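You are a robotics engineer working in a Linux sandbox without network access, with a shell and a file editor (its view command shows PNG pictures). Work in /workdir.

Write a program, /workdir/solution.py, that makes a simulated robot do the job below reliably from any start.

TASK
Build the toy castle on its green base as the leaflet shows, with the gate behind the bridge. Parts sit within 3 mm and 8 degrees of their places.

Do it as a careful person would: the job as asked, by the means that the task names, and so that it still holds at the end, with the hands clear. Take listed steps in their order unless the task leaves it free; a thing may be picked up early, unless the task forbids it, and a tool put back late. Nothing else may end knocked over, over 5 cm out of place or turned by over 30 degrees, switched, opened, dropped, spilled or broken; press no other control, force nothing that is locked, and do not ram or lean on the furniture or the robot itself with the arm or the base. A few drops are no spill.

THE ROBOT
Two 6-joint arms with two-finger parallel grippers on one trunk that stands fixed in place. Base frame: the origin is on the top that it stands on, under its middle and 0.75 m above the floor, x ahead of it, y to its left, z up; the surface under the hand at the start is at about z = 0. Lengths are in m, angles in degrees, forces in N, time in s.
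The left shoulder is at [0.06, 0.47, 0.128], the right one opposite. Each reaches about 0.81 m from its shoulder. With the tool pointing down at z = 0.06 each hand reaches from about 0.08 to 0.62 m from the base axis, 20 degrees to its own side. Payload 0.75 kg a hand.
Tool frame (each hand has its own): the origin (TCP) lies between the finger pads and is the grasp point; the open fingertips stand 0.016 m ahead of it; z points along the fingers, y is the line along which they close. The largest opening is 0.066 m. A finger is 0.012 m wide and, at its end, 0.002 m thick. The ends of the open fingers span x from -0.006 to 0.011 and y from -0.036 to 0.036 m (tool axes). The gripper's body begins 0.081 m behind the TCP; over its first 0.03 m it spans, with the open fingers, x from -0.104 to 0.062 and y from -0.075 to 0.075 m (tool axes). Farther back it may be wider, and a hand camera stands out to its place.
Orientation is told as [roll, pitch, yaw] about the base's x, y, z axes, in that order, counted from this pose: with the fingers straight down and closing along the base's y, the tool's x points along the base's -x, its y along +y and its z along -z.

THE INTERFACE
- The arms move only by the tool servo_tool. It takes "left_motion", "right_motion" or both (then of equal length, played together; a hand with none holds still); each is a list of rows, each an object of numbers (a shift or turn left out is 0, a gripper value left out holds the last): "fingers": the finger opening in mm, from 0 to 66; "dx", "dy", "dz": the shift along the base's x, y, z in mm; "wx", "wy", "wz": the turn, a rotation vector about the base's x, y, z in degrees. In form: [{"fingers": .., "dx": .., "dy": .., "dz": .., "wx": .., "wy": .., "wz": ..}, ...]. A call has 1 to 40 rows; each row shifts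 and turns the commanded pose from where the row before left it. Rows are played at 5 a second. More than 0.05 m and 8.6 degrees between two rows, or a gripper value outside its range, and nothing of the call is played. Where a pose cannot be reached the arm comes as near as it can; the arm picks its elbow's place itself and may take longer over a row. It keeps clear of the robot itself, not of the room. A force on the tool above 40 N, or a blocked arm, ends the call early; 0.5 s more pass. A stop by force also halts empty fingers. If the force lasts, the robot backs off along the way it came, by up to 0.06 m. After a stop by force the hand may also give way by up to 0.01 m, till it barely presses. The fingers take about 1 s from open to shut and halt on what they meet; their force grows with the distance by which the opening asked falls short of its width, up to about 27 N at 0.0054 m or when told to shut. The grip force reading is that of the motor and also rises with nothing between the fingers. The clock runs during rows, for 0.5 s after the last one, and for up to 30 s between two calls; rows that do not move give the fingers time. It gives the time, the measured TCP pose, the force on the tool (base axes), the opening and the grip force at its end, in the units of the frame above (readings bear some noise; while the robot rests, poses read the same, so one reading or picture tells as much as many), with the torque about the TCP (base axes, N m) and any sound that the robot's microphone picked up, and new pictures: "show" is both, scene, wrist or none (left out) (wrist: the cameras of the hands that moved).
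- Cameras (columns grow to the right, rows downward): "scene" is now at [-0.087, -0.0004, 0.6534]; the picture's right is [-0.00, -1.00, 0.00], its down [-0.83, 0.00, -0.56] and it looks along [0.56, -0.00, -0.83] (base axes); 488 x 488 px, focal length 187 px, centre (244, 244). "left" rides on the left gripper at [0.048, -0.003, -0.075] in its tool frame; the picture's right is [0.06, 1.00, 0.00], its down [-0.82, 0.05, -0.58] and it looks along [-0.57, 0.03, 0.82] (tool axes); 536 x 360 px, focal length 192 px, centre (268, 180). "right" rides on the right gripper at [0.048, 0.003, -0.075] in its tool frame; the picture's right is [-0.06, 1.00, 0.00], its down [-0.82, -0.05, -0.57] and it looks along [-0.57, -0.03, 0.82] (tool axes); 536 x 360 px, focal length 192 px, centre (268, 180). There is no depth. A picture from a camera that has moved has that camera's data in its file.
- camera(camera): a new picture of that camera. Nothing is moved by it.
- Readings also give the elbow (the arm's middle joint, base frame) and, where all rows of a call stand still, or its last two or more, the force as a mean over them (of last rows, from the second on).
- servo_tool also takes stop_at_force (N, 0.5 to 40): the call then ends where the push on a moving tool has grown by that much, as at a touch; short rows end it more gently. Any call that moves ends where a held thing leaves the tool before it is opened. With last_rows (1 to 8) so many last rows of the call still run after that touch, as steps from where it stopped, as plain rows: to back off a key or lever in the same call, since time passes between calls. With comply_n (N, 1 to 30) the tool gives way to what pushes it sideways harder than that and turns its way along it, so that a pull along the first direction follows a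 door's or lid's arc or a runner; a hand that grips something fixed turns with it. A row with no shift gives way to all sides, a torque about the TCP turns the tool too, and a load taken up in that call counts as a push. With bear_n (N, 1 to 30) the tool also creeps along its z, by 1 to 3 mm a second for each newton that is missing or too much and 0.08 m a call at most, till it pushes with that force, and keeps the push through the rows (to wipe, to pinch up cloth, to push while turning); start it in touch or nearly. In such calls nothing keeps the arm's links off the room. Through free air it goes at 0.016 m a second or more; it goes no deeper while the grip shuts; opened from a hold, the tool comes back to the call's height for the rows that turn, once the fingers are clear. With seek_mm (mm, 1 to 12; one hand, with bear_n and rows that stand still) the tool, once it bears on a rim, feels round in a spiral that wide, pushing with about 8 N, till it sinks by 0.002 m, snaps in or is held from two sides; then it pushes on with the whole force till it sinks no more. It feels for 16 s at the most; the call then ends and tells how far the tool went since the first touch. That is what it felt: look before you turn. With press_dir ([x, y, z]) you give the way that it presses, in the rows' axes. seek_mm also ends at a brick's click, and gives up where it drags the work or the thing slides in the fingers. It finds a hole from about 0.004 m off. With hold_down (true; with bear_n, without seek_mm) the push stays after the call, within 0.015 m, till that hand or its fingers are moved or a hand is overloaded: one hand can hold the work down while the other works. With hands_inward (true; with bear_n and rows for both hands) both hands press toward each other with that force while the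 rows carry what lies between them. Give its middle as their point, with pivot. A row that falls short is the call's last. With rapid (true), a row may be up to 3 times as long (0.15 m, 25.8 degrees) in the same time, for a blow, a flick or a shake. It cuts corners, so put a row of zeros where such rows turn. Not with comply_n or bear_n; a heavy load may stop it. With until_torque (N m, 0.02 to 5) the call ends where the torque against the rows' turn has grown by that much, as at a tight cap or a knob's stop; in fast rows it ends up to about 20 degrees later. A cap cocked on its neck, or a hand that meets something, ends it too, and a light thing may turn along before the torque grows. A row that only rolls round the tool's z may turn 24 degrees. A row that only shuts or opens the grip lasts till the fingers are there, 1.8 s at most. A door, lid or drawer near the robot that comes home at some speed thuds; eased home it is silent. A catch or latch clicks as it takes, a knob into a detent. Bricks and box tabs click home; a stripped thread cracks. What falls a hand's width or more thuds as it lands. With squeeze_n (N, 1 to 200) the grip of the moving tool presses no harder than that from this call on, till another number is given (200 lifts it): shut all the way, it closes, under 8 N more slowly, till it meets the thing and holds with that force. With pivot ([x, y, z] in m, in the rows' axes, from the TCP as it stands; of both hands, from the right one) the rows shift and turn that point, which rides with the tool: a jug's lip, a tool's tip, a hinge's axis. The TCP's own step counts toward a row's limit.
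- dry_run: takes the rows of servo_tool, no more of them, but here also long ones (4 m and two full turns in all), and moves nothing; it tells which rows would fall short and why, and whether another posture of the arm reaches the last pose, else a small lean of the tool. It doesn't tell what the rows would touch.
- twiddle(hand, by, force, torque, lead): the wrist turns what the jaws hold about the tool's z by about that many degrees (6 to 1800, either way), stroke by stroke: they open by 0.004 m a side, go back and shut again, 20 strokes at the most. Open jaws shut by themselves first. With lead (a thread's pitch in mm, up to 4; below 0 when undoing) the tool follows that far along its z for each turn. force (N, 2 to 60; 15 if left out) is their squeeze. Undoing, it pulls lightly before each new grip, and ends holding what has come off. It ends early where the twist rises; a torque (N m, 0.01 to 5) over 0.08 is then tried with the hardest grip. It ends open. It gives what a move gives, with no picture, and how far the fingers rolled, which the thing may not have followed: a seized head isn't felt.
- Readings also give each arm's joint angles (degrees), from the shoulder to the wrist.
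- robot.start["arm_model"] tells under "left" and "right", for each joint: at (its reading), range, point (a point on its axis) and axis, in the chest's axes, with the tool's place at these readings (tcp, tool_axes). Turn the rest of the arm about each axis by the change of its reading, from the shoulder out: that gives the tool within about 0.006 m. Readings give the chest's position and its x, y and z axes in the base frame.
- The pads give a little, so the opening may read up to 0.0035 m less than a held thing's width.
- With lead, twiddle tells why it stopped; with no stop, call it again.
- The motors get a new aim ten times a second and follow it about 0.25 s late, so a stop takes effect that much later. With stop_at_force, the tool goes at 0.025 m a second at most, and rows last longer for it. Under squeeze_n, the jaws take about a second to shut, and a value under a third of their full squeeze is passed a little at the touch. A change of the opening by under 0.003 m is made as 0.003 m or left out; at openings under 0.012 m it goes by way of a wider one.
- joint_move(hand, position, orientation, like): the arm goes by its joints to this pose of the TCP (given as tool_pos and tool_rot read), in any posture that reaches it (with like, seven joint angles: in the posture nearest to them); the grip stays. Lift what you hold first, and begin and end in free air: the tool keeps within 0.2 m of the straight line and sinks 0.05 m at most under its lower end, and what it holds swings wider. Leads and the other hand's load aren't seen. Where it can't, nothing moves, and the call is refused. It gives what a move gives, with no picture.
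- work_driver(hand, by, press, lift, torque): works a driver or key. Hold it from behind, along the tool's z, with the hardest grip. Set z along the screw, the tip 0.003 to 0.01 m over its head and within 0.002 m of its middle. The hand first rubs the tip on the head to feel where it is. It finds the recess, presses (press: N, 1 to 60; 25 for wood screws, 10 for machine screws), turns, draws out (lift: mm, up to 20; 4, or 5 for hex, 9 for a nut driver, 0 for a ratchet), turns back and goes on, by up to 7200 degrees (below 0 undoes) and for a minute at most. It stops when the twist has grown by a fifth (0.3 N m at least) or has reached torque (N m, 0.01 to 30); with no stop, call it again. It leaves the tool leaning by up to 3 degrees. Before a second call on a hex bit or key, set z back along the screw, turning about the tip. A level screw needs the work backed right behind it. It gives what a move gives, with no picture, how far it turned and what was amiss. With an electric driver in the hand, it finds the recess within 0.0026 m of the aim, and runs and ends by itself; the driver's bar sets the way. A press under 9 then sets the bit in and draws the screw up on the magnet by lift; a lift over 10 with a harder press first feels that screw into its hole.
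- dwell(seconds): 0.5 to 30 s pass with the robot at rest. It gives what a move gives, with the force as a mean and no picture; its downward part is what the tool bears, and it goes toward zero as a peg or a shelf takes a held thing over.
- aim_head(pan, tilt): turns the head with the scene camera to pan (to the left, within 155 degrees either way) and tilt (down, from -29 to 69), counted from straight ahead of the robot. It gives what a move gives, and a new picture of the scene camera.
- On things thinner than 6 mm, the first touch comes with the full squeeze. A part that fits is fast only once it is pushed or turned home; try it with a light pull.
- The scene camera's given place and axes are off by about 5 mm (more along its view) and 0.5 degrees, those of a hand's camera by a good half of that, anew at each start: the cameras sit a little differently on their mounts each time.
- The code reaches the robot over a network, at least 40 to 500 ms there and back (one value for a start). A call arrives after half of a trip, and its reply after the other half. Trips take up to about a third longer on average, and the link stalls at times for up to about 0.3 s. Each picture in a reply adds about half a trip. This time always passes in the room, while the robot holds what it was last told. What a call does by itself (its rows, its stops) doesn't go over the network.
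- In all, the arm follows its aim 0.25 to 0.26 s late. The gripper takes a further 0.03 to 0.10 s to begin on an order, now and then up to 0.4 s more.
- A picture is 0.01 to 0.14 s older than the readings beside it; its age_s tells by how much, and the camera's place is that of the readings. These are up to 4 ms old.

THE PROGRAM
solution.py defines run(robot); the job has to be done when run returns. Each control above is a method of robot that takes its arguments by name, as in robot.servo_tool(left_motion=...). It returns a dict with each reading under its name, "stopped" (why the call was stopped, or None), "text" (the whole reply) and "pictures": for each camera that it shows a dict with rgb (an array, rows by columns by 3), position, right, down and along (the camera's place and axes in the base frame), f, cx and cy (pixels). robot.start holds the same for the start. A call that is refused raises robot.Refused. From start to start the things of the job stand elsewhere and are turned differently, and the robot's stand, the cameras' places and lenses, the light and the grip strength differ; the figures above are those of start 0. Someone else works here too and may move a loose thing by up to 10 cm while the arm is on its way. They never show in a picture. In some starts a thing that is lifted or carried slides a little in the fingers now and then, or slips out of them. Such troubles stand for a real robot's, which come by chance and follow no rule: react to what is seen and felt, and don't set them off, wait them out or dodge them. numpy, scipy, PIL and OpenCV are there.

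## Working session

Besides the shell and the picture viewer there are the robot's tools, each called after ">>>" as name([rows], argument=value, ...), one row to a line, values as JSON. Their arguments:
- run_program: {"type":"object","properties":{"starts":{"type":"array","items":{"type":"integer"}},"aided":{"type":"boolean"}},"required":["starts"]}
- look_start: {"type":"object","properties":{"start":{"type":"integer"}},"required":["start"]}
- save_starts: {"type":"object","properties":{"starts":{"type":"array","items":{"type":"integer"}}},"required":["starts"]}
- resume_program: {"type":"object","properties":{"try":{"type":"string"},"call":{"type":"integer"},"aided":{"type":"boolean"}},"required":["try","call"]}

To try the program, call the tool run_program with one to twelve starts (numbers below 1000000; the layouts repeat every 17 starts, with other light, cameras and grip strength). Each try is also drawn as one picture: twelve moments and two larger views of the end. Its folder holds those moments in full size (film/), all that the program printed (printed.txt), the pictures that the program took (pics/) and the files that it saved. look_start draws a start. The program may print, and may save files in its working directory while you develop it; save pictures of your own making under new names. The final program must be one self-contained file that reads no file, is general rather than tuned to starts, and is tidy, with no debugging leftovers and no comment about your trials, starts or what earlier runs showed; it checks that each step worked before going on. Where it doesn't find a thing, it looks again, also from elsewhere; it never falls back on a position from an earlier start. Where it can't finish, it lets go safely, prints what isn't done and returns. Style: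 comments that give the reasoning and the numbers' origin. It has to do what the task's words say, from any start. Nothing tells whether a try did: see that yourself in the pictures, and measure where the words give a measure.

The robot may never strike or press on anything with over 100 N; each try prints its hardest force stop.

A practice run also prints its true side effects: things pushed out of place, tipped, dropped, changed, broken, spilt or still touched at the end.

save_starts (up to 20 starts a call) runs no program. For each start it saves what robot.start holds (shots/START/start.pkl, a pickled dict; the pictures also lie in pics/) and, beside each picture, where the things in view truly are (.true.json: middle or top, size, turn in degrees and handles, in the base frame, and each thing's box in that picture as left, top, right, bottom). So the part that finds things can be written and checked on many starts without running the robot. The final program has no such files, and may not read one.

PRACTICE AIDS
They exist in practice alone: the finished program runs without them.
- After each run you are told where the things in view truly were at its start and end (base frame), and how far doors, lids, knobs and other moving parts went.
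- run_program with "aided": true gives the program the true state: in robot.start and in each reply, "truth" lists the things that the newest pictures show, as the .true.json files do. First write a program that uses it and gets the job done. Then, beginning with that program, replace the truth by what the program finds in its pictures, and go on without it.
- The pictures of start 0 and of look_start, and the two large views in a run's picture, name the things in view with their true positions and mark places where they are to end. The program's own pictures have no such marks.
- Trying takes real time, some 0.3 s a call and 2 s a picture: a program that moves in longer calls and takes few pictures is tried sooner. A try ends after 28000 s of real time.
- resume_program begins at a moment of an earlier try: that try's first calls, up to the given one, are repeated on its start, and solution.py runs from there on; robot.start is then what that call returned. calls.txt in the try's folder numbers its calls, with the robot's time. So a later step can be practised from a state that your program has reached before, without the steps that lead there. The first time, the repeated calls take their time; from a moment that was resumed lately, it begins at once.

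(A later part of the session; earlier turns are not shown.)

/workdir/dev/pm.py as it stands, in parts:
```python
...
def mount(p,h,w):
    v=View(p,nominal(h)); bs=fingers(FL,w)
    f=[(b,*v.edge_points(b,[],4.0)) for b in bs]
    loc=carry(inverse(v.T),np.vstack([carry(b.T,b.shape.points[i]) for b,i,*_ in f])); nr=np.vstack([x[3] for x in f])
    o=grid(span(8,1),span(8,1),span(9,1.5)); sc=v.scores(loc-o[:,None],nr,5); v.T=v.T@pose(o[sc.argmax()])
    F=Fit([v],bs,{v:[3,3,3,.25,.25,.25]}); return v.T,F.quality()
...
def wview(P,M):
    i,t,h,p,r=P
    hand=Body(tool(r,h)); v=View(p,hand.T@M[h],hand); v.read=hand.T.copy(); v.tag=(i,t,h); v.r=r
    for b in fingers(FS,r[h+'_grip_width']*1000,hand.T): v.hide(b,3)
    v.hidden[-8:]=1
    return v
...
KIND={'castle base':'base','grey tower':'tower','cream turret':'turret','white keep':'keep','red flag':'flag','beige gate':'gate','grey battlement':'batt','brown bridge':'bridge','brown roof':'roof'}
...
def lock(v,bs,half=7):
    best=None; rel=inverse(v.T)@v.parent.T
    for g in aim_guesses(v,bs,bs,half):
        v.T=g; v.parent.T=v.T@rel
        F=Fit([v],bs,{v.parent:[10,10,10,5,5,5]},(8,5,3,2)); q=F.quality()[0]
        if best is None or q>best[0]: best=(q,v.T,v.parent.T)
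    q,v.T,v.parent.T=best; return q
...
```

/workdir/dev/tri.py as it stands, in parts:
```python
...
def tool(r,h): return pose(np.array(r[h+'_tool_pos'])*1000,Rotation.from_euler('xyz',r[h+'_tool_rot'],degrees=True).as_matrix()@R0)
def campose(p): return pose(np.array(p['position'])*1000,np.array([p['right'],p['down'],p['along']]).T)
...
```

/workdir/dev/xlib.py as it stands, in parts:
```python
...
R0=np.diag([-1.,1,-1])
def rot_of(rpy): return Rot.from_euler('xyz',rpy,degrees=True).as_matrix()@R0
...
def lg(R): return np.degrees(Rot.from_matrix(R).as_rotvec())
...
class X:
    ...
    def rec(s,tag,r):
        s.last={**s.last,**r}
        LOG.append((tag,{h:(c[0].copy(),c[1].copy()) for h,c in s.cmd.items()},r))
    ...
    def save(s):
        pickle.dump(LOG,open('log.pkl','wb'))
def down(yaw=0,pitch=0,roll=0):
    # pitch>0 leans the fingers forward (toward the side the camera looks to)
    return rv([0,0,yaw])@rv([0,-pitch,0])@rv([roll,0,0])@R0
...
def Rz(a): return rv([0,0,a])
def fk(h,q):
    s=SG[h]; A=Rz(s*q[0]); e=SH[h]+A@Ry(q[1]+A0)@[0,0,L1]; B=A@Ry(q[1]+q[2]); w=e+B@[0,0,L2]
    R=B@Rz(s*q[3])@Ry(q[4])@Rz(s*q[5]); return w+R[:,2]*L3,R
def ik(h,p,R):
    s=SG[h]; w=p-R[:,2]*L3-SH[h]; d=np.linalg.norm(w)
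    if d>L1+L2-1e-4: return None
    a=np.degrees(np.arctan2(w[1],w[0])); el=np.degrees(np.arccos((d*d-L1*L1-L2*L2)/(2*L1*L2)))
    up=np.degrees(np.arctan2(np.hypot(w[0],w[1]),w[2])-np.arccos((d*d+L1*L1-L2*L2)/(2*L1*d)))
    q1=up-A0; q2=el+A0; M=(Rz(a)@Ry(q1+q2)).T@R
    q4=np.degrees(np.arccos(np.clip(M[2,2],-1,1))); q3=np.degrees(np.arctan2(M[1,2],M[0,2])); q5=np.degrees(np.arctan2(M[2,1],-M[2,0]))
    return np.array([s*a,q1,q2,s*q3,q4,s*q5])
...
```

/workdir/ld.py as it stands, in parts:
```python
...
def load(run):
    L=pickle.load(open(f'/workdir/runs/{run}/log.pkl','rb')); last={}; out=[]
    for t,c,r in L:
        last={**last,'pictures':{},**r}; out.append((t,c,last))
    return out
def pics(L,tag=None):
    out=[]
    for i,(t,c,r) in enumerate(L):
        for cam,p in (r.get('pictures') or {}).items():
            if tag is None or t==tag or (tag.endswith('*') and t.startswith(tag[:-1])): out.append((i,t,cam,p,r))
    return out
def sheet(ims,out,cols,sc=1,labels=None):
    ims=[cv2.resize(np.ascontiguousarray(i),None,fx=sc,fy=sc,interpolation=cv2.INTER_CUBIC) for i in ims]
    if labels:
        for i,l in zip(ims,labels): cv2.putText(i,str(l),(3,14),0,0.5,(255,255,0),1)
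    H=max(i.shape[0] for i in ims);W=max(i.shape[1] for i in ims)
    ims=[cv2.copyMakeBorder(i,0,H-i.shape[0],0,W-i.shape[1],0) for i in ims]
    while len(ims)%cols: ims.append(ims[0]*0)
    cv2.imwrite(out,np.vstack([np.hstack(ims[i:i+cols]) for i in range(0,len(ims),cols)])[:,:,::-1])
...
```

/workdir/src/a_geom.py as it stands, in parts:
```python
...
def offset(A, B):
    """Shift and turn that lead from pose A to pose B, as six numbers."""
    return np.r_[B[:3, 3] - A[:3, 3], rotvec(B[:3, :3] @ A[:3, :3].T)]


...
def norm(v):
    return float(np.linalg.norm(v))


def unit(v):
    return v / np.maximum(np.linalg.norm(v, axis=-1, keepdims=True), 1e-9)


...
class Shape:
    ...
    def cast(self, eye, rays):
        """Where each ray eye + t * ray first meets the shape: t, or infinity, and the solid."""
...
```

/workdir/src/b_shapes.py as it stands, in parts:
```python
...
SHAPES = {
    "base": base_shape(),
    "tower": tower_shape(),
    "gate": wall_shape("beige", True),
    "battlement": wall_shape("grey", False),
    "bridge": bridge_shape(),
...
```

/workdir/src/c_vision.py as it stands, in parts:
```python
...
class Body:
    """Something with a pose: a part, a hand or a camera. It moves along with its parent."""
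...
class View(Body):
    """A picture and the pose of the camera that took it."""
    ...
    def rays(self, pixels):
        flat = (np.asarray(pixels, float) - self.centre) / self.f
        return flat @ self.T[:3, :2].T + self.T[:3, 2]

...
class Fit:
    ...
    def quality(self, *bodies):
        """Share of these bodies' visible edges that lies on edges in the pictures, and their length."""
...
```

```bash
cd /workdir
python - <<'E'
import json,glob,pickle
for s in range(17):
    t=json.load(open(glob.glob(f'shots/{s}/pics/*scene*.true.json')[0]))
    t=t if isinstance(t,list) else t.get('things',t)
    if s==0: print({x['name'] for x in t}); print([x for x in t if 'leaf' in x['name']])
    print(s,[(x['name'][:9],[round(v*1000) for v in x['centre'][:2]],round(x['yaw'])) for x in t if any(k in x['name'] for k in('leaf','keep','flag','base','bridge'))])
E
cat > dev/e4.py <<'E'
def run(robot):
    x=X(robot); x.rec('start',robot.start); h='left'
    import builtins; pr=builtins.print
    def go(p,R=None,**k):
        builtins.print=lambda *a:None
        try: r=x.go(h,p,R,**k)
        finally: builtins.print=pr
    def rpy(R): return Rot.from_matrix(R@R0).as_euler('xyz',degrees=True).tolist()
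    try:
        p,R=np.array([0.3,0.3,0.25]),down(-35,10)
        r=robot.joint_move(hand=h,position=p.tolist(),orientation=rpy(R)); x.cmd[h]=(p,R); x.rec('jm',r); print(r['text'][:420])
        for a in (60,-60,-120,120): go(p,R@Rz(a),tag='roll'); go(p,R,tag='roll')
        p,R=np.array([0.30,0.03,0.095]),down(-60,30)
        go(p+[0,0,.12],R,tag='over'); go(p,R,tag='at')
        q=ik(h,p,R)
        for j,st,n in((0,.03,24),(0,-.03,20),(1,.2,3),(1,.03,20),(1,-.15,14),(2,.1,16),(2,.03,12),(4,.05,20),(3,.1,14),(5,.1,14)):
            for i in range(n):
                q[j]+=st; go(*fk(h,q),tag=f'j{j} {st}',hold=1)
        print(robot.dry_run(left_motion=[{'dx':-170,'dy':370,'dz':0}])['text'])
        print(robot.dry_run(left_motion=[{'dx':10,'dy':10,'dz':0}]))
        print(robot.dry_run(left_motion=[{'dx':-250,'dy':-30,'dz':0}])['text'])
    finally:
        x.save()
E
cat dev/xlib.py dev/e4.py > solution.py
```

```text
{'beige gate', 'brown roof', 'cream turret', 'castle base', 'white keep', 'brown bridge', 'grey tower', 'grey battlement'}
[]
0 [('castle ba', [319, 9], -92), ('white kee', [423, 204], -107), ('brown bri', [439, -199], -98)]
1 [('castle ba', [333, 0], -90), ('white kee', [433, 207], -87), ('red flag', [450, 271], -70), ('brown bri', [409, -213], -110)]
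2 [('castle ba', [369, 8], -89), ('white kee', [459, 208], -87), ('brown bri', [422, -208], -113), ('leaflet', [621, 11], -90)]
3 [('castle ba', [321, 9], -93), ('white kee', [427, 209], -85), ('red flag', [496, 203], -77), ('brown bri', [429, -197], -92)]
4 [('castle ba', [310, 10], -92), ('white kee', [479, 210], -102), ('red flag', [433, 316], -98), ('brown bri', [475, -191], -91)]
5 [('castle ba', [342, 13], -90), ('white kee', [443, 207], -81), ('red flag', [414, 301], -90), ('brown bri', [420, -182], -90)]
6 [('castle ba', [355, 15], -91), ('white kee', [444, 218], -104), ('brown bri', [452, -195], -85), ('leaflet', [605, 81], -90)]
7 [('castle ba', [349, 8], -92), ('white kee', [431, 199], -108), ('red flag', [520, 200], -115), ('brown bri', [429, -197], -94)]
8 [('castle ba', [311, 13], -88), ('white kee', [425, 217], -81), ('red flag', [430, 286], -79), ('brown bri', [438, -175], -90)]
9 [('castle ba', [319, 14], -92), ('white kee', [432, 217], -88), ('red flag', [519, 265], -96), ('brown bri', [431, -184], -96)]
10 [('castle ba', [301, 15], -93), ('white kee', [437, 217], -98), ('red flag', [419, 293], -86), ('brown bri', [421, -227], -84)]
11 [('castle ba', [352, 13], -90), ('white kee', [419, 219], -108), ('red flag', [518, 254], -63), ('brown bri', [466, -183], -117)]
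12 [('castle ba', [312, 13], -92), ('white kee', [460, 205], -94), ('brown bri', [414, -210], -111), ('leaflet', [615, -28], -95)]
13 [('castle ba', [363, 15], -89), ('white kee', [479, 221], -117), ('red flag', [375, 273], -98), ('brown bri', [472, -208], -101)]
14 [('castle ba', [352, 8], -91), ('white kee', [465, 217], -106), ('brown bri', [459, -195], -90), ('leaflet', [622, 29], -87)]
15 [('castle ba', [330, 15], -90), ('white kee', [447, 207], -95), ('red flag', [408, 289], -96), ('brown bri', [423, -179], -95)]
16 [('castle ba', [326, 9], -93), ('white kee', [508, 148], -97), ('red flag', [430, 202], -104), ('brown bri', [464, -197], -105)]
```

>>> run_program(starts=[3], aided=true)

```text
start 3: the program ran to its end; ended at 216 s after 171 calls; force stops 0; side effects: none; picture: runs/006_start3/film.png
truly, at the start (base frame, m): castle base middle [0.321, 0.009, 0.013], turned -93.0 degrees; grey tower middle [0.12, 0.095, 0.035], turned -56.0 degrees; cream turret middle [0.244, 0.23, 0.035], turned -64.0 degrees; brown roof middle [0.316, -0.211, 0.05], turned -60.0 degrees; grey tower middle [0.138, 0.308, 0.035], turned 34.0 degrees; cream turret middle [0.337, 0.263, 0.035], turned -89.0 degrees; brown roof middle [0.307, -0.332, 0.05], turned -64.0 degrees; grey tower middle [0.25, 0.373, 0.035], turned 127.0 degrees; cream turret middle [0.378, 0.391, 0.035], turned -103.0 degrees; brown roof middle [0.427, -0.467, 0.05], turned -76.0 degrees; beige gate middle [0.144, -0.103, 0.029], turned -66.0 degrees; grey battlement middle [0.146, -0.233, 0.029], turned -96.0 degrees; grey battlement middle [0.2, -0.432, 0.029], turned -67.0 degrees; white keep middle [0.427, 0.209, 0.07], turned -85.0 degrees; red flag middle [0.496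, 0.203, 0.035], turned -77.0 degrees; brown bridge middle [0.429, -0.197, 0.009], turned -92.0 degrees
truly, at the end (base frame, m): castle base middle [0.321, 0.009, 0.013], turned -93.0 degrees; grey tower middle [0.12, 0.095, 0.035], turned -56.0 degrees; cream turret middle [0.244, 0.23, 0.035], turned -64.0 degrees; brown roof middle [0.316, -0.211, 0.05], turned -60.0 degrees; grey tower middle [0.138, 0.308, 0.035], turned 34.0 degrees; cream turret middle [0.337, 0.263, 0.035], turned -89.0 degrees; brown roof middle [0.307, -0.332, 0.05], turned -64.0 degrees; grey tower middle [0.25, 0.373, 0.035], turned 127.0 degrees; cream turret middle [0.378, 0.391, 0.035], turned -103.0 degrees; brown roof middle [0.427, -0.467, 0.05], turned -76.0 degrees; beige gate middle [0.144, -0.103, 0.029], turned -66.0 degrees; grey battlement middle [0.146, -0.233, 0.029], turned -96.0 degrees; grey battlement middle [0.2, -0.432, 0.029], turned -67.0 degrees; white keep middle [0.427, 0.209, 0.07], turned -85.0 degrees; red flag middle [0.496, 0.203, 0.035], turned -77.0 degrees; brown bridge middle [0.429, -0.197, 0.009], turned -92.0 degrees
ry row is in reach', 'every row is in reach': '', 'truth': [{'name': 'castle base', 'centre': [0.321, 0.009, 0.013], 'size': [0.286, 0.251, 0.026], 'yaw': -93.0, 'tilt': 0, 'foot_top_z': [0.0, 0.026]}, {'name': 'grey tower', 'centre': [0.12, 0.095, 0.035], 'size': [0.059, 0.063, 0.07], 'yaw': -56.0, 'tilt': 0, 'foot_top_z': [0.0, 0.07]}, {'name': 'cream turret', 'centre': [0.244, 0.23, 0.035], 'size': [0.056, 0.065, 0.069], 'yaw': -64.0, 'tilt': 0, 'foot_top_z': [0.0, 0.069]}, {'name': 'brown roof', 'centre': [0.316, -0.211, 0.05], 'size': [0.082, 0.071, 0.099], 'yaw': -60.0, 'tilt': 0, 'foot_top_z': [0.0, 0.099]}, {'name': 'grey tower',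 'centre': [0.138, 0.308, 0.035], 'size': [0.059, 0.063, 0.07], 'yaw': 34.0, 'tilt': 0, 'foot_top_z': [0.0, 0.07]}, {'name': 'cream turret', 'centre': [0.337, 0.263, 0.035], 'size': [0.056, 0.065, 0.069], 'yaw': -89.0, 'tilt': 0, 'foot_top_z': [0.0, 0.069]}, {'name': 'brown roof', 'centre': [0.307, -0.332, 0.05], 'size': [0.082, 0.071, 0.099], 'yaw': -64.0, 'tilt': 0, 'foot_top_z': [0.0, 0.099]}, {'name': 'grey tower', 'centre': [0.25, 0.373, 0.035], 'size': [0.059, 0.063, 0.07], 'yaw': 127.0, 'tilt': 0, 'foot_top_z': [0.0, 0.07]}, {'name': 'cream turret', 'centre': [0.378, 0.391, 0.035], 'size': [0.056, 0.065, 0.069], 'yaw': -103.0, 'tilt': 0, 'foot_top_z': [0.0, 0.069]}, {'name': 'brown roof', 'centre': [0.427, -0.467, 0.05], 'size': [0.082, 0.071, 0.099], 'yaw': -76.0, 'tilt': 0, 'foot_top_z': [0.0, 0.099]}, {'name': 'beige gate', 'centre': [0.144, -0.103, 0.029], 'size': [0.094, 0.012, 0.058], 'yaw': -66.0, 'tilt': 0, 'foot_top_z': [0.0, 0.058]}, {'name': 'grey battlement', 'centre': [0.146, -0.233, 0.029], 'size': [0.094, 0.012, 0.058], 'yaw': -96.0, 'tilt': 0, 'foot_top_z': [0.0, 0.058]}, {'name': 'grey battlement', 'centre': [0.2, -0.432, 0.029], 'size': [0.094, 0.012, 0.058], 'yaw': -67.0, 'tilt': 0, 'foot_top_z': [0.0, 0.058]}, {'name': 'white keep', 'centre': [0.427, 0.209, 0.07], 'size': [0.04, 0.046, 0.14], 'yaw': -85.0, 'tilt': 0, 'foot_top_z': [0.0, 0.14]}, {'name': 'red flag', 'centre': [0.496, 0.203, 0.035], 'size': [0.042, 0.023, 0.07], 'yaw': -77.0, 'tilt': 0, 'foot_top_z': [0.0, 0.07]}, {'name': 'brown bridge', 'centre': [0.429, -0.197, 0.009], 'size': [0.044, 0.056, 0.018], 'yaw': -92.0, 'tilt': 0, 'foot_top_z': [0.0, 0.018]}], 'pictures': {}}
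left hand would fall short: row 1 (row 1: the arm would meet the robot's body; short by 0.046 m and 0.0 degrees; no clear posture reaches the last pose from here)
```

```bash
cd /workdir; cut -c1-420 runs/006_start3/printed.txt | grep -v "^right\|torque\|elbow" | head -14; cat > dev/t3.py <<'E'
import sys; sys.path.insert(0,'/workdir'); sys.path.insert(0,'/workdir/dev')
from ld import *; from xlib import *
import itertools
np.set_printoptions(precision=2,suppress=True,linewidth=200,formatter={'float':lambda x:f'{x:.2f}'})
L=load('006_start3'); h='left'
for t,g in itertools.groupby(L[1:],lambda x:x[0]):
    g=list(g); Q=np.array([ik(h,np.array(r[h+'_tool_pos']),rot_of(r[h+'_tool_rot'])) for _,c,r in g]); C=np.array([ik(h,*c[h]) for _,c,r in g])
    P=np.array([r[h+'_tool_pos'] for _,c,r in g])*1000
    if t[0]=='j' and t!='jm':
        j=int(t[1]); print(t,'lag',(C-Q)[:,j]); print('    dP',np.linalg.norm(np.diff(P,axis=0),axis=1).round(1), 'other',np.ptp(Q,axis=0))
    else: print(t,(C-Q))
E
python dev/t3.py; python - <<'E'
import json,glob
for s in (2,6,12,14):
    t=json.load(open(glob.glob(f'/workdir/shots/{s}/pics/*scene*.true.json')[0])); t=t if isinstance(t,list) else t['things']
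    print([x for x in t if 'leaf' in x['name']])
E
```

```text
time_s: 1.5
left_tool_pos: [0.3015, 0.3005, 0.2447]
left_tool_rot: [0.0, -8.7, -34.6]
left_ft_force: [3.8, -2.7, 2.8]
left_grip_width: 0.0659
left_gripper_force: 0.1
left_joint angles: [35.1, -17.8, 0.0, 105.8, 0.0, 83.3, 0.5]
left hand would fall short: row 1 (row 1: the arm would meet the robot's body; short by 0.042 m and 0.0 degrees; no clear posture reaches the last pose from here)
{'stopped': None, 'text': 'every row is in reach', 'every row is in reach': '', 'truth': [{'name': 'castle base', 'centre': [0.321, 0.009, 0.013], 'size': [0.286, 0.251, 0.026], 'yaw': -93.0, 'tilt': 0, 'foot_top_z': [0.0, 0.026]}, {'name': 'grey tower', 'centre': [0.12, 0.095, 0.035], 'size': [0.059, 0.063, 0.07], 'yaw': -56.0, 'tilt': 0, 'foot_top_z': [0.0, 0.07]}, {'name': 'cream turret', 'centre': [0.244, 0.23, 0
left hand would fall short: row 1 (row 1: the arm would meet the robot's body; short by 0.046 m and 0.0 degrees; no clear posture reaches the last pose from here)
jm [[0.24 -0.98 -0.02 0.02 -0.31 -0.16]]
roll [[0.10 -0.82 -0.25 -0.09 0.12 -0.11]
 [0.05 -0.78 -0.27 -0.06 -0.05 0.35]
 [-0.02 -0.73 -0.33 0.01 0.05 -0.01]
 [0.03 -0.67 -0.38 -0.08 0.05 -0.16]
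 [0.01 -0.63 -0.36 -0.02 -0.15 0.22]
 [-0.08 -0.62 -0.33 0.14 -0.15 -0.30]
 [0.16 -0.61 -0.36 -0.16 -0.13 -0.04]
 [0.08 -0.59 -0.38 0.03 0.07 0.37]]
over [[0.13 -0.56 -0.56 -0.14 -0.47 0.00]]
at [[0.19 -0.09 -0.10 -0.23 -0.50 0.18]]
j0 0.03 lag [0.22 0.25 0.20 0.23 0.25 0.21 0.24 0.16 0.18 0.22 0.23 0.30 0.33 0.35 0.38 0.36 0.39 0.40 0.34 0.37 0.35 0.38 0.19 0.20]
    dP [0.40 1.20 0.20 0.20 0.90 0.20 0.90 0.20 0.20 0.10 1.00 0.20 0.20 0.10 0.40 0.20 0.10 0.80 0.20 0.70 0.10 1.40 0.10] other [0.70 0.39 0.43 0.57 0.59 0.84]
j0 -0.03 lag [0.20 0.17 0.15 0.12 0.06 0.03 0.01 -0.00 -0.03 -0.06 0.06 0.03 0.01 0.02 -0.01 -0.02 -0.05 0.13 0.09 0.03]
    dP [0.10 0.10 0.20 0.20 0.10 0.10 0.20 0.10 0.00 1.10 0.10 0.10 0.10 0.10 0.10 0.00 1.50 0.10 1.40] other [0.46 0.09 0.16 0.94 0.18 1.17]
j1 0.2 lag [-0.38 -0.38 -0.18]
    dP [1.40 0.20] other [0.02 0.21 0.08 0.17 0.08 0.15]
j1 0.03 lag [-0.17 -0.14 -0.10 -0.09 -0.12 -0.09 -0.08 -0.17 -0.14 -0.12 -0.23 -0.20 -0.40 -0.38 -0.37 -0.35 -0.33 -0.38 -0.37 -0.36]
    dP [0.10 0.20 0.20 0.50 0.30 0.30 0.70 0.50 0.20 1.50 0.10 2.20 0.10 0.10 0.10 0.10 0.50 0.10 1.00] other [0.09 0.77 0.27 0.66 0.48 0.96]
j1 -0.15 lag [-0.51 -0.69 -0.85 -1.01 -1.17 -1.27 -1.46 -1.60 -1.65 -1.78 -1.92 -1.99 -1.78 -1.90]
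    dP [0.20 0.20 1.40 0.10 0.20 0.70 0.20 0.90 0.30 0.20 0.70 3.70 0.30] other [0.10 0.62 0.32 0.33 0.57 0.79]
j2 0.1 lag [-0.36 -0.22 -0.14 -0.06 -0.30 -0.25 -0.17 -0.24 -0.27 -0.40 -0.34 -0.20 -0.12 -0.05 0.02 -0.21]
    dP [0.90 0.20 0.10 2.20 0.20 0.50 1.10 0.50 1.20 2.00 0.20 1.00 0.20 0.10 2.10] other [0.11 0.49 1.39 0.80 0.44 0.71]
j2 0.03 lag [-0.38 -0.37 -0.35 -0.30 -0.25 -0.21 -0.26 -0.24 -0.23 -0.20 -0.18 -0.13]
    dP [0.10 0.70 0.20 0.20 0.10 0.10 0.30 0.10 0.10 0.10 0.30] other [0.16 0.14 0.11 0.58 0.28 0.54]
j4 0.05 lag [-0.17 -0.12 -0.35 -0.19 -0.16 -0.10 -0.05 -0.03 0.03 0.07 0.12 0.06 0.11 0.17 0.20 0.25 0.18 0.26 0.32 0.41]
    dP [0.10 1.10 0.20 0.10 0.10 0.00 0.10 0.10 0.10 0.00 0.20 0.10 0.10 0.20 0.10 0.20 0.20 0.10 0.20] other [0.06 0.14 0.16 0.22 0.45 0.25]
j3 0.1 lag [0.53 0.66 0.76 0.87 0.50 0.69 0.89 0.55 0.44 0.53 0.65 0.75 0.37 0.47]
    dP [0.30 0.10 0.10 2.00 0.20 0.10 1.20 0.10 0.10 0.20 0.10 0.70 0.00] other [0.09 0.09 0.15 1.41 0.64 0.42]
j5 0.1 lag [-1.23 -1.19 -1.10 -1.00 -0.91 -0.63 -1.08 -0.98 -0.87 -0.77 -1.53 -1.43 -1.33 -1.03]
    dP [0.30 0.10 0.10 0.10 0.10 0.90 0.00 0.10 0.00 0.10 0.00 0.00 0.10] other [0.11 0.07 0.22 0.32 0.19 1.40]
[{'name': 'leaflet', 'centre': [0.621, 0.011, 0.133], 'size': [0.42, 0.193, 0.265], 'yaw': -90.0, 'tilt': 0, 'foot_top_z': [0.0, 0.265], 'box': [183, 133, 298, 213]}]
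[{'name': 'leaflet', 'centre': [0.605, 0.081, 0.133], 'size': [0.42, 0.193, 0.265], 'yaw': -90.0, 'tilt': 0, 'foot_top_z': [0.0, 0.265], 'box': [139, 136, 267, 226]}]
[{'name': 'leaflet', 'centre': [0.615, -0.028, 0.133], 'size': [0.42, 0.193, 0.265], 'yaw': -95.0, 'tilt': 0, 'foot_top_z': [0.0, 0.265], 'box': [153, 64, 290, 168]}]
[{'name': 'leaflet', 'centre': [0.622, 0.029, 0.133], 'size': [0.42, 0.193, 0.265], 'yaw': -87.0, 'tilt': 0, 'foot_top_z': [0.0, 0.265], 'box': [165, 69, 305, 175]}]
```

```bash
cd /workdir; cat > dev/t3.py <<'E'
import sys; sys.path.insert(0,'/workdir'); sys.path.insert(0,'/workdir/dev')
from ld import *; from xlib import *
import itertools
L=load('006_start3'); h='left'
for t,g in itertools.groupby(L[1:],lambda x:x[0]):
    g=list(g); Q=np.array([ik(h,np.array(r[h+'_tool_pos']),rot_of(r[h+'_tool_rot'])) for _,c,r in g]); C=np.array([ik(h,*c[h]) for _,c,r in g])
    A=np.array([r[h+'_joint angles'] for _,c,r in g])[:,[0,1,3,4,5,6]]
    P=np.array([r[h+'_tool_pos'] for _,c,r in g])*1000; PC=np.array([c[h][0] for _,c,r in g])*1000
    E=np.array([lg(rot_of(r[h+'_tool_rot'])@c[h][1].T) for _,c,r in g])
    if t in('j0 0.03','j0 -0.03','j4 0.05'):
        print(t,C[0].round(1))
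        for j in range(6): print(' q',j,' '.join(f'{x:4.0f}' for x in (Q[:,j]-Q[0,j])*100))
        for j in range(3): print(' e',j,' '.join(f'{x:4.1f}' for x in (P-PC)[:,j]))
        for j in range(3): print(' w',j,' '.join(f'{x:4.1f}' for x in E[:,j]))
        print(' a 3',' '.join(f'{x:4.1f}' for x in A[:,3]))
        print(' dt ',' '.join(f'{x:4.1f}' for x in np.diff([r['time_s'] for _,c,r in g],prepend=g[0][2]['time_s'])))
E
python dev/t3.py
```

```text
j0 0.03 [ 61.8  14.5 102.2  -1.6  33.3   2.8]
 q 0    0    0    7    7    9   16   16   26   28   27   28   25   25   25   25   31   31   32   41   42   47   46   69   70
 q 1    0    3   15   17   18   21   23   21   22   22   22   27   29   28   28   30   33   33   39   38   36   36   35   35
 q 2    0    3    5    7   10    6    8   17   20   24   26   20   22   26   27   27   23   25   26   30   35   38   41   43
 q 3    0   -0   -6   -7   -8    5    5   -5   -6   -6   -7   49   49   48   48   43   44   43   35   34   48   48   19   18
 q 4    0   -7  -11  -14  -18   -7  -11  -18  -22  -26  -28  -38  -42  -44  -46  -48  -37  -39  -46  -49  -52  -55  -57  -59
 q 5    0    0   12   12   15   10   10   28   30   29   31  -53  -53  -52  -52  -44  -44  -42  -27  -26  -33  -34   19   22
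 e 0  0.2  0.5  0.2  0.4  0.6 -0.0  0.2 -0.4 -0.2  0.0  0.1 -0.0  0.2  0.3  0.6  0.5  0.6  0.8  0.5  0.6  0.2  0.4 -0.7 -0.6
 e 1  2.7  2.9  2.8  2.9  3.0  2.9  3.0  3.0  3.1  3.4  3.5  2.7  2.8  3.0  3.2  3.1  3.3  3.4  3.2  3.4  3.3  3.5  3.1  3.2
 e 2 -2.7 -3.1 -4.2 -4.4 -4.6 -4.8 -5.0 -5.3 -5.5 -5.7 -5.8 -5.7 -5.9 -6.0 -6.1 -6.2 -6.4 -6.5 -7.0 -7.1 -7.2 -7.3 -7.4 -7.5
 w 0  0.6  0.6  0.7  0.7  0.7  0.8  0.8  0.8  0.8  0.8  0.8  0.7  0.7  0.7  0.7  0.7  0.7  0.7  0.7  0.7  0.7  0.7  0.7  0.7
 w 1  0.5  0.5  0.5  0.5  0.5  0.7  0.7  0.7  0.7  0.7  0.6  0.7  0.7  0.7  0.7  0.7  0.7  0.7  0.7  0.7  0.8  0.8  0.8  0.8
 w 2  0.2  0.2  0.2  0.3  0.3  0.3  0.3  0.3  0.4  0.4  0.4  0.0  0.0  0.1  0.1  0.1  0.2  0.2  0.2  0.3  0.2  0.3  0.4  0.4
 a 3 -1.3 -1.3 -1.3 -1.3 -1.3 -1.4 -1.4 -1.4 -1.4 -1.4 -1.5 -1.0 -1.0 -1.0 -1.0 -1.0 -1.0 -1.0 -1.0 -1.0 -1.0 -1.0 -1.1 -1.2
 dt   0.0  1.1  1.1  1.1  1.1  1.1  1.1  1.1  1.1  1.1  1.1  1.1  1.1  1.2  1.1  1.1  1.1  1.1  1.1  1.1  1.1  1.1  1.1  1.1
j0 -0.03 [ 62.4  14.5 102.2  -1.6  33.3   2.8]
 q 0    0   -0   -1   -1    2    2    1   -1   -1   -1  -16  -16  -17  -21  -21  -23  -23  -45  -43  -41
 q 1    0    4    4    5    4    5    3    4    4    4    5    6    7    8    8    8    8    9    8    7
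 q 2    0   -8   -5   -9   -5   -4   -2   -0    0    0    6    7    5    4    5    6    6    2    4    4
 q 3    0    1    2    2   -9   -9   -9   -8   -8   -8    5    5    6   19   19   20   20   39   29  -54
 q 4    0   14   11   14   12   10    9    7    5    5   -1   -3   -2   -2   -4   -4   -4   -2   -2   -0
 q 5    0   -1   -2   -3   18   18   17   -3   -3   -3  -27  -27  -29  -51  -51  -54  -54  -89  -71   27
 e 0 -0.8 -1.0 -1.2 -1.4 -1.7 -1.9 -2.2 -2.3 -2.5 -2.8 -2.1 -2.3 -2.5 -2.6 -2.8 -3.0 -3.2 -2.0 -2.2 -1.3
 e 1  3.1  2.9  2.9  2.7  2.7  2.5  2.5  2.5  2.4  2.2  2.7  2.6  2.5  2.4  2.2  2.2  2.1  2.6  2.5  3.1
 e 2 -7.6 -7.7 -7.8 -7.7 -7.8 -7.9 -7.9 -8.0 -8.1 -8.1 -8.4 -8.5 -8.5 -8.5 -8.6 -8.6 -8.6 -8.5 -8.5 -8.5
 w 0  0.7  0.8  0.8  0.8  0.8  0.8  0.8  0.8  0.8  0.8  0.8  0.8  0.8  0.8  0.8  0.8  0.8  0.8  0.8  1.0
 w 1  0.8  0.8  0.8  0.8  0.8  0.8  0.8  0.8  0.8  0.8  0.8  0.8  0.8  0.8  0.8  0.8  0.8  0.8  0.8  0.5
 w 2  0.3  0.3  0.2  0.2  0.3  0.2  0.2  0.0  0.0 -0.0 -0.1 -0.1 -0.1 -0.2 -0.3 -0.3 -0.3 -0.4 -0.3  0.1
 a 3 -1.2 -1.2 -1.2 -1.2 -1.2 -1.2 -1.2 -1.1 -1.1 -1.1 -1.0 -1.0 -1.0 -1.0 -1.0 -1.0 -0.9 -0.8 -0.8 -1.6
 dt   0.0  1.1  1.1  1.1  1.1  1.1  1.1  1.2  1.1  1.1  1.1  1.1  1.1  1.1  1.1  1.1  1.1  1.1  1.2  1.2
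j4 0.05 [ 61.9  13.6 104.2  -1.6  33.3   2.8]
 q 0    0   -2   -3   -2   -2   -1   -1    2    3    2    2   -1    0   -0    2    1    1    2    3    3
 q 1    0   -1    1   -3   -4   -5   -5   -5   -6   -9   -9   -7   -8   -9  -10  -11   -9  -10  -12  -13
 q 2    0    1    1    6    5    7    7    6    7    8    8    5    6    8    6    9    4    8   11   16
 q 3    0    2    5    3    3    2    2   -8   -9   -8   -8   14   13   13   12   12   13   12   12   11
 q 4    0   -0   28   17   18   18   18   20   20   21   21   32   32   31   33   32   45   42   41   36
 q 5    0   -3   -7   -5   -5   -3   -3   17   19   18   18   -4   -2   -3    0   -1   -1    0    1    2
 e 0 -1.8 -1.7 -2.0 -1.9 -1.9 -1.9 -1.8 -1.8 -1.8 -1.7 -1.7 -1.8 -1.8 -1.7 -1.8 -1.7 -1.7 -1.8 -1.8 -1.8
 e 1  1.8  1.7  2.4  2.1  2.0  1.9  1.7  1.6  1.5  1.4  1.3  1.2  1.1  1.1  0.8  0.8  0.8  0.7  0.7  0.6
 e 2 -11.2 -11.1 -11.7 -11.4 -11.2 -11.1 -11.0 -10.8 -10.8 -10.6 -10.5 -10.5 -10.4 -10.3 -10.2 -10.1 -10.1 -10.1 -10.0 -10.1
 w 0  1.5  1.4  1.6  1.5  1.4  1.4  1.4  1.3  1.3  1.2  1.2  1.2  1.1  1.1  1.0  1.0  1.0  1.0  1.0  0.9
 w 1  0.5  0.4  0.6  0.5  0.5  0.4  0.4  0.4  0.4  0.4  0.3  0.4  0.4  0.4  0.4  0.3  0.4  0.3  0.3  0.3
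 w 2 -0.1 -0.1 -0.1 -0.1 -0.1 -0.1 -0.1 -0.0 -0.0 -0.0 -0.0 -0.1 -0.1 -0.1 -0.1 -0.1 -0.1 -0.1 -0.1 -0.1
 a 3 -2.2 -2.2 -2.1 -2.1 -2.1 -2.1 -2.1 -2.1 -2.1 -2.1 -2.1 -2.1 -2.1 -2.1 -2.0 -2.0 -2.0 -2.0 -2.0 -2.0
 dt   0.0  1.1  1.1  1.1  1.1  1.1  1.1  1.2  1.1  1.1  1.1  1.1  1.1  1.1  1.2  1.1  1.2  1.1  1.1  1.1
```

```bash
cd /workdir
cat > dev/t7.py <<'E'
from pm import *
from b_shapes import SHAPES
import json,glob
NAME={'batt':'battlement'}
def truth_bodies(tr):
    out=[]
    for k,T in (truth_pose(t) for t in tr if t['name'] in KIND):
        b=Body(T,SHAPES[NAME.get(k,k)]); b.kind=NAME.get(k,k); out.append(b)
    return out
def start_truth(s):
    tr={}
    for f in glob.glob(f'/workdir/shots/{s}/pics/*.true.json'):
        t=json.load(open(f)); t=t if isinstance(t,list) else t['things']
        for x in t: tr[(x['name'],tuple(x['centre'][:2]))]=x
    return list(tr.values())
def labels(v,bs):
    H,W=v.hidden.shape; px=np.stack(np.meshgrid(np.arange(W),np.arange(H)),-1).reshape(-1,2); rays=v.rays(px); eye=v.T[:3,3]
    t=np.where(rays[:,2]<0,-eye[2]/rays[:,2],1e9); P=eye+rays*t[:,None]
    lab=np.where((P[:,0]>80)&(P[:,0]<500)&(abs(P[:,1])<520),0,-1)
    for k,b in enumerate(bs):
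        d=b.cast(eye,rays)[0]; m=d<t; t[m]=d[m]; lab[m]=k+1
    lab=lab.reshape(H,W); lab[v.hidden>0]=-1
    return lab
if __name__=='__main__':
  S={}; ims=[]
  for s in range(17):
    d=pickle.load(open(f'/workdir/shots/{s}/start.pkl','rb')); bs=truth_bodies(start_truth(s))
    for h in('left','right'):
        M={h:mount(d['pictures'][h],h,d[h+'_grip_width']*1000)[0]}
        v=wview((0,'',h,d['pictures'][h],d),M); q=lock(v,bs,8)
        if q<0.6: print('bad',s,h,q); continue
        lab=labels(v,bs); white=np.median(v.rgb[lab==0],0); L=np.log((v.rgb+4)/(white+4))
        F=np.dstack([L.mean(2),L[...,0]-L[...,1],L[...,1]-L[...,2]])
        if h=='left' and s in(0,3,4,7,10,13): ims.append(v.rgb[::-1,::-1].astype('u1'))
        for k,n in enumerate(['table']+[b.kind for b in bs]):
            m=cv2.erode((lab==k).astype('u1'),np.ones((3,3)))>0
            if m.sum()>40: S.setdefault(n,[]).append(F[m][np.random.permutation(m.sum())[:300]])
        S.setdefault('white',[]).append(white[None])
  for n,a in S.items():
    med=np.array([np.median(x,0) for x in a]); a=np.vstack(a); print(f'{n:10}',len(med),*np.percentile(a,[5,25,50,75,95],0).T,'| sd of medians',med.std(0))
  sheet(ims,'/workdir/tmp/a.png',3,1); pickle.dump(S,open('/workdir/tmp/t7.pkl','wb'))
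E
cd dev; time python t7.py
```

```text
bad 16 right 0.5791916105978058
table      33 [-0.21 -0.07  0.    0.05  0.11] [-0.02 -0.01 -0.    0.01  0.02] [-0.02 -0.01 -0.    0.01  0.03] | sd of medians [0.01 0.   0.  ]
base       29 [-1.17 -0.8  -0.71 -0.51 -0.18] [-0.77 -0.66 -0.61 -0.38  0.04] [-0.32  0.28  0.54  0.65  0.71] | sd of medians [0.11 0.08 0.11]
turret     44 [-0.8  -0.46 -0.12 -0.01  0.08] [-0.    0.01  0.01  0.04  0.07] [0.11 0.13 0.15 0.18 0.24] | sd of medians [0.17 0.01 0.02]
keep       15 [-0.68 -0.44 -0.33 -0.25  0.14] [-0.05 -0.02 -0.    0.01  0.02] [-0.02  0.04  0.05  0.06  0.08] | sd of medians [0.1  0.02 0.01]
white      33 [153.  172.  183.  203.  221.6] [146.6 170.  176.  194.  214.4] [132.8 150.  160.  176.  194.8] | sd of medians [21.83 20.69 19.85]
roof       61 [-1.68 -1.53 -1.45 -1.37 -1.23] [0.21 0.28 0.31 0.33 0.36] [-0.01  0.03  0.06  0.08  0.12] | sd of medians [0.08 0.02 0.02]
battlement 15 [-0.85 -0.57 -0.43 -0.28 -0.23] [-0.09 -0.08 -0.05 -0.01  0.  ] [-0.09 -0.08 -0.04  0.    0.02] | sd of medians [0.08 0.03 0.03]
flag       10 [-1.52 -1.3  -1.09 -0.88 -0.7 ] [0.63 0.77 0.9  0.99 1.12] [-0.01  0.03  0.08  0.12  0.19] | sd of medians [0.12 0.04 0.02]
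bridge     14 [-2.13 -1.51 -1.03 -0.94 -0.82] [0.18 0.23 0.26 0.29 0.44] [0.11 0.17 0.2  0.27 0.55] | sd of medians [0.05 0.01 0.02]
tower      9 [-1.72 -1.25 -0.92 -0.69 -0.3 ] [-0.12 -0.09 -0.06 -0.04 -0.01] [-0.09 -0.06 -0.03 -0.01  0.03] | sd of medians [0.39 0.02 0.02]
real	0m23.484s
user	0m31.429s
sys	0m0.326s
```

View /workdir/tmp/a.png

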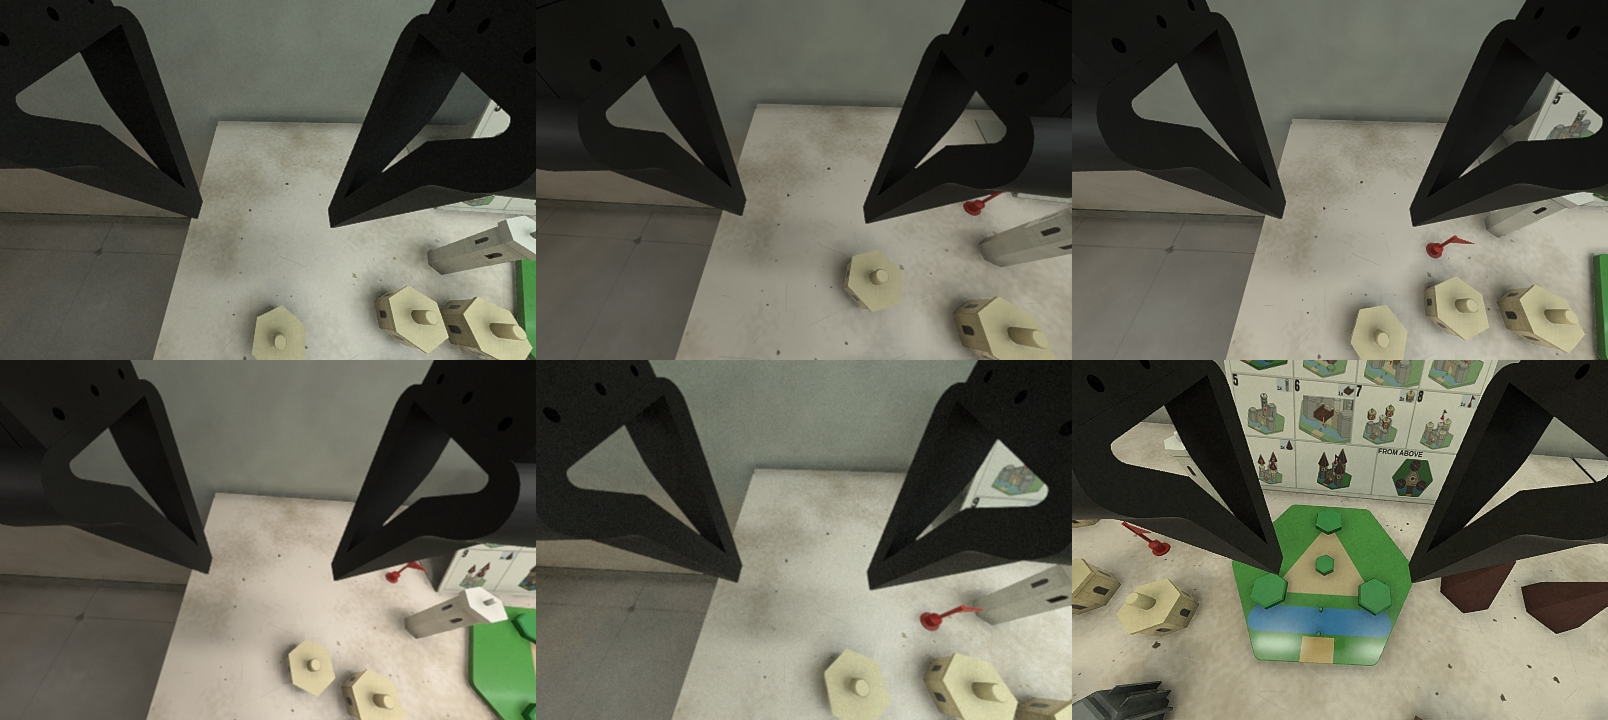

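```bash
cd /workdir; cat > tmp/v.py <<'E'
import sys; sys.path.insert(0,'/workdir')
from ld import *
ims=[]
for run in('005_start5','005_start8'):
    L=load(run); p=pics(L,'scene')[0][3]; c=p['rgb'][40:330,70:420]; ims.append(cv2.resize(c,None,fx=2.2,fy=2.2,interpolation=cv2.INTER_CUBIC))
    print(p['f'],p['position'],p['along'])
L=load('005_start8'); P=pics(L,'cal')
for i in (0,17): ims.append(cv2.resize(P[i][3]['rgb'][::-1,::-1],None,fx=1.43,fy=1.43))
sheet(ims,'/workdir/tmp/a.png',2,1)
for t,c,r in L:
    for x in r.get('truth') or []:
        if x['name']=='leaflet': print(x); raise SystemExit
E
python tmp/v.py
```

```text
187.7 [-0.082  -0.0017  0.6596] [ 0.625  -0.0136 -0.7805]
219.7 [-0.0983 -0.0017  0.6424] [ 0.4169 -0.0115 -0.9089]
```

View /workdir/tmp/a.png

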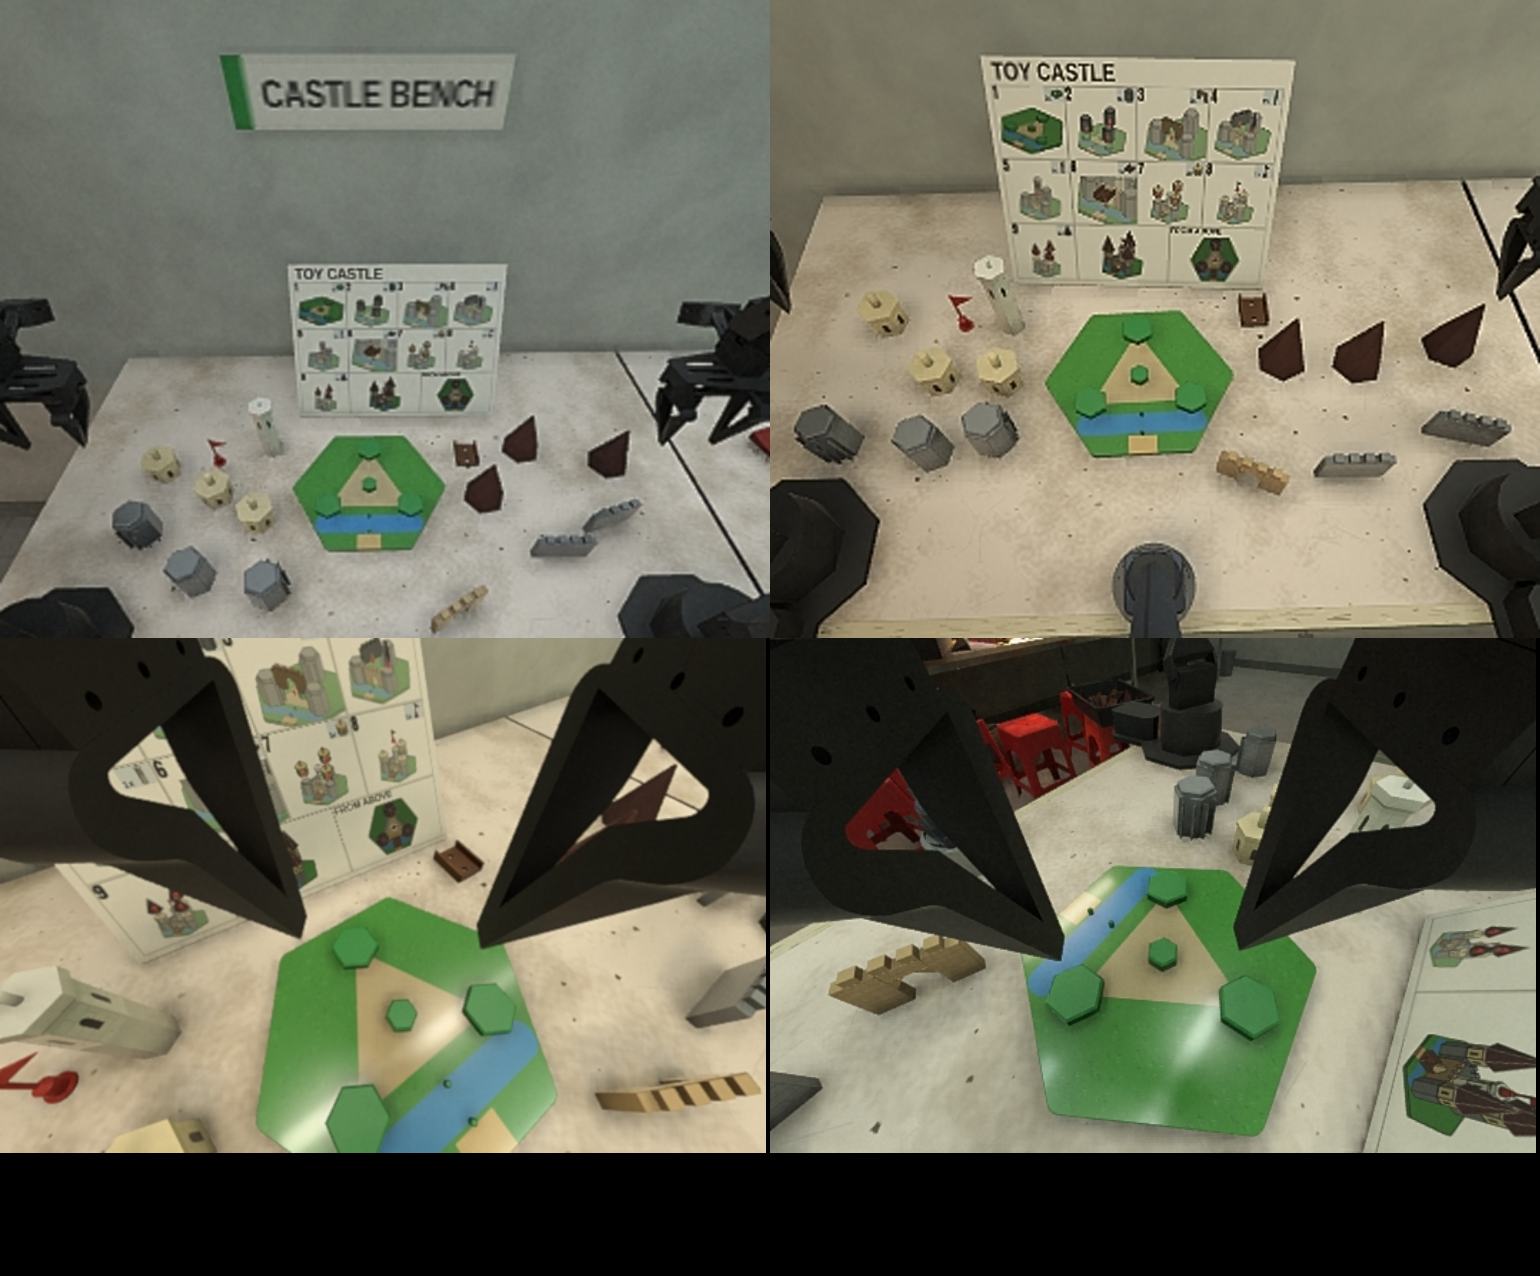

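```bash
cd /workdir/dev; cat > ../tmp/v.py <<'E'
import sys; sys.path.insert(0,'/workdir/dev')
from t7 import *
L=load('005_start8'); p=pics(L,'scene')[0][3]; v=View(p,campose(p))
tr={}
for t,c,r in L:
    for x in r.get('truth') or []: tr[(x['name'],tuple(x['centre'][:2]))]=x
bs=truth_bodies(tr.values()); F=Fit([v],bs,{v:[5,5,8,.5,.5,.5]}); print(F.quality(),offset(campose(p),v.T))
def hit(u,w,z=None,plane=None):
    r=v.rays(np.array([(u-770)/2.2+70-.5,w/2.2+40-.5])); e=v.T[:3,3]
    return e+r*((z-e[2])/r[2] if plane is None else (plane[0]-e)@plane[1]/(r@plane[1]))
c=[hit(982,56,265),hit(1295,61,265),hit(1011,284,3),hit(1268,290,3)]; print(np.array(c))
n=np.cross(c[1]-c[0],c[2]-c[0]); o=(c[2]+c[3])/2; u=unit(c[0]-c[1]); w=unit((c[0]+c[1])/2-o)
for nm,a in dict(t=(1140,88),r1=(1140,161),r2=(1140,225),b=(1140,283),l=(998,160),c1=(1069,160),c2=(1138,160),c3=(1208,162),r=(1279,163),d1=(1076,255),d2=(1168,255)).items():
    P=hit(*a,plane=(o,n))-o; print(nm,round(P@u),round(P@w))
print('len',norm((c[0]+c[1])/2-o),'lean',np.degrees(np.arccos(w[2])))
for nm,a in dict(post=(1113,585),post2=(1195,585),post3=(1154,544),ped=(879,520),ped2=(850,478),ped3=(865,573)).items(): print(nm,hit(*a,15))
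import xlib
for s in range(0,17,3):
    d=pickle.load(open(f'/workdir/shots/{s}/start.pkl','rb')); print(d['chest position'],d['arm_model']['left']['joints'][1] if 'joints' in d['arm_model']['left'] else list(d['arm_model']['left']))
print(d['arm_model']['left']['joints'][0])
E
python ../tmp/v.py
```

```text
(np.float64(0.747827474812476), np.float64(1806.147795118991)) [ 5.03  1.46 -9.43  0.45 -0.02 -0.06]
[[ 663.32  210.52  265.  ]
 [ 633.08 -206.01  265.  ]
 [ 512.95  229.38    3.  ]
 [ 484.02 -205.92    3.  ]]
t -2 270
r1 -2 184
r2 -2 97
b -2 7
l 210 182
c1 103 184
c2 1 185
c3 -102 184
r -206 184
d1 103 50
d2 -48 53
len 301.90837982548163 lean 29.79452434896542
post [ 5.35 51.49 15.  ]
post2 [  2.31 -50.61  15.  ]
post3 [55.34 -1.12 15.  ]
ped [ 98.5  361.83  15.  ]
ped2 [159.72 414.34  15.  ]
ped3 [ 29.51 365.18  15.  ]
[-0.0, -0.0001, 0.1281] ['at', 'range', 'point', 'axis', 'slides', 'tcp', 'tool_axes']
[-0.0003, 0.0001, 0.1279] ['at', 'range', 'point', 'axis', 'slides', 'tcp', 'tool_axes']
[0.0002, -0.0001, 0.128] ['at', 'range', 'point', 'axis', 'slides', 'tcp', 'tool_axes']
[-0.0001, -0.0, 0.1281] ['at', 'range', 'point', 'axis', 'slides', 'tcp', 'tool_axes']
[-0.0, -0.0, 0.128] ['at', 'range', 'point', 'axis', 'slides', 'tcp', 'tool_axes']
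[0.0001, 0.0, 0.128] ['at', 'range', 'point', 'axis', 'slides', 'tcp', 'tool_axes']Traceback (most recent call last):
  File "/workdir/dev/../tmp/v.py", line 20, in <module>
    print(d['arm_model']['left']['joints'][0])
          ~~~~~~~~~~~~~~~~~~~~~~^^^^^^^^^^
KeyError: 'joints'
```

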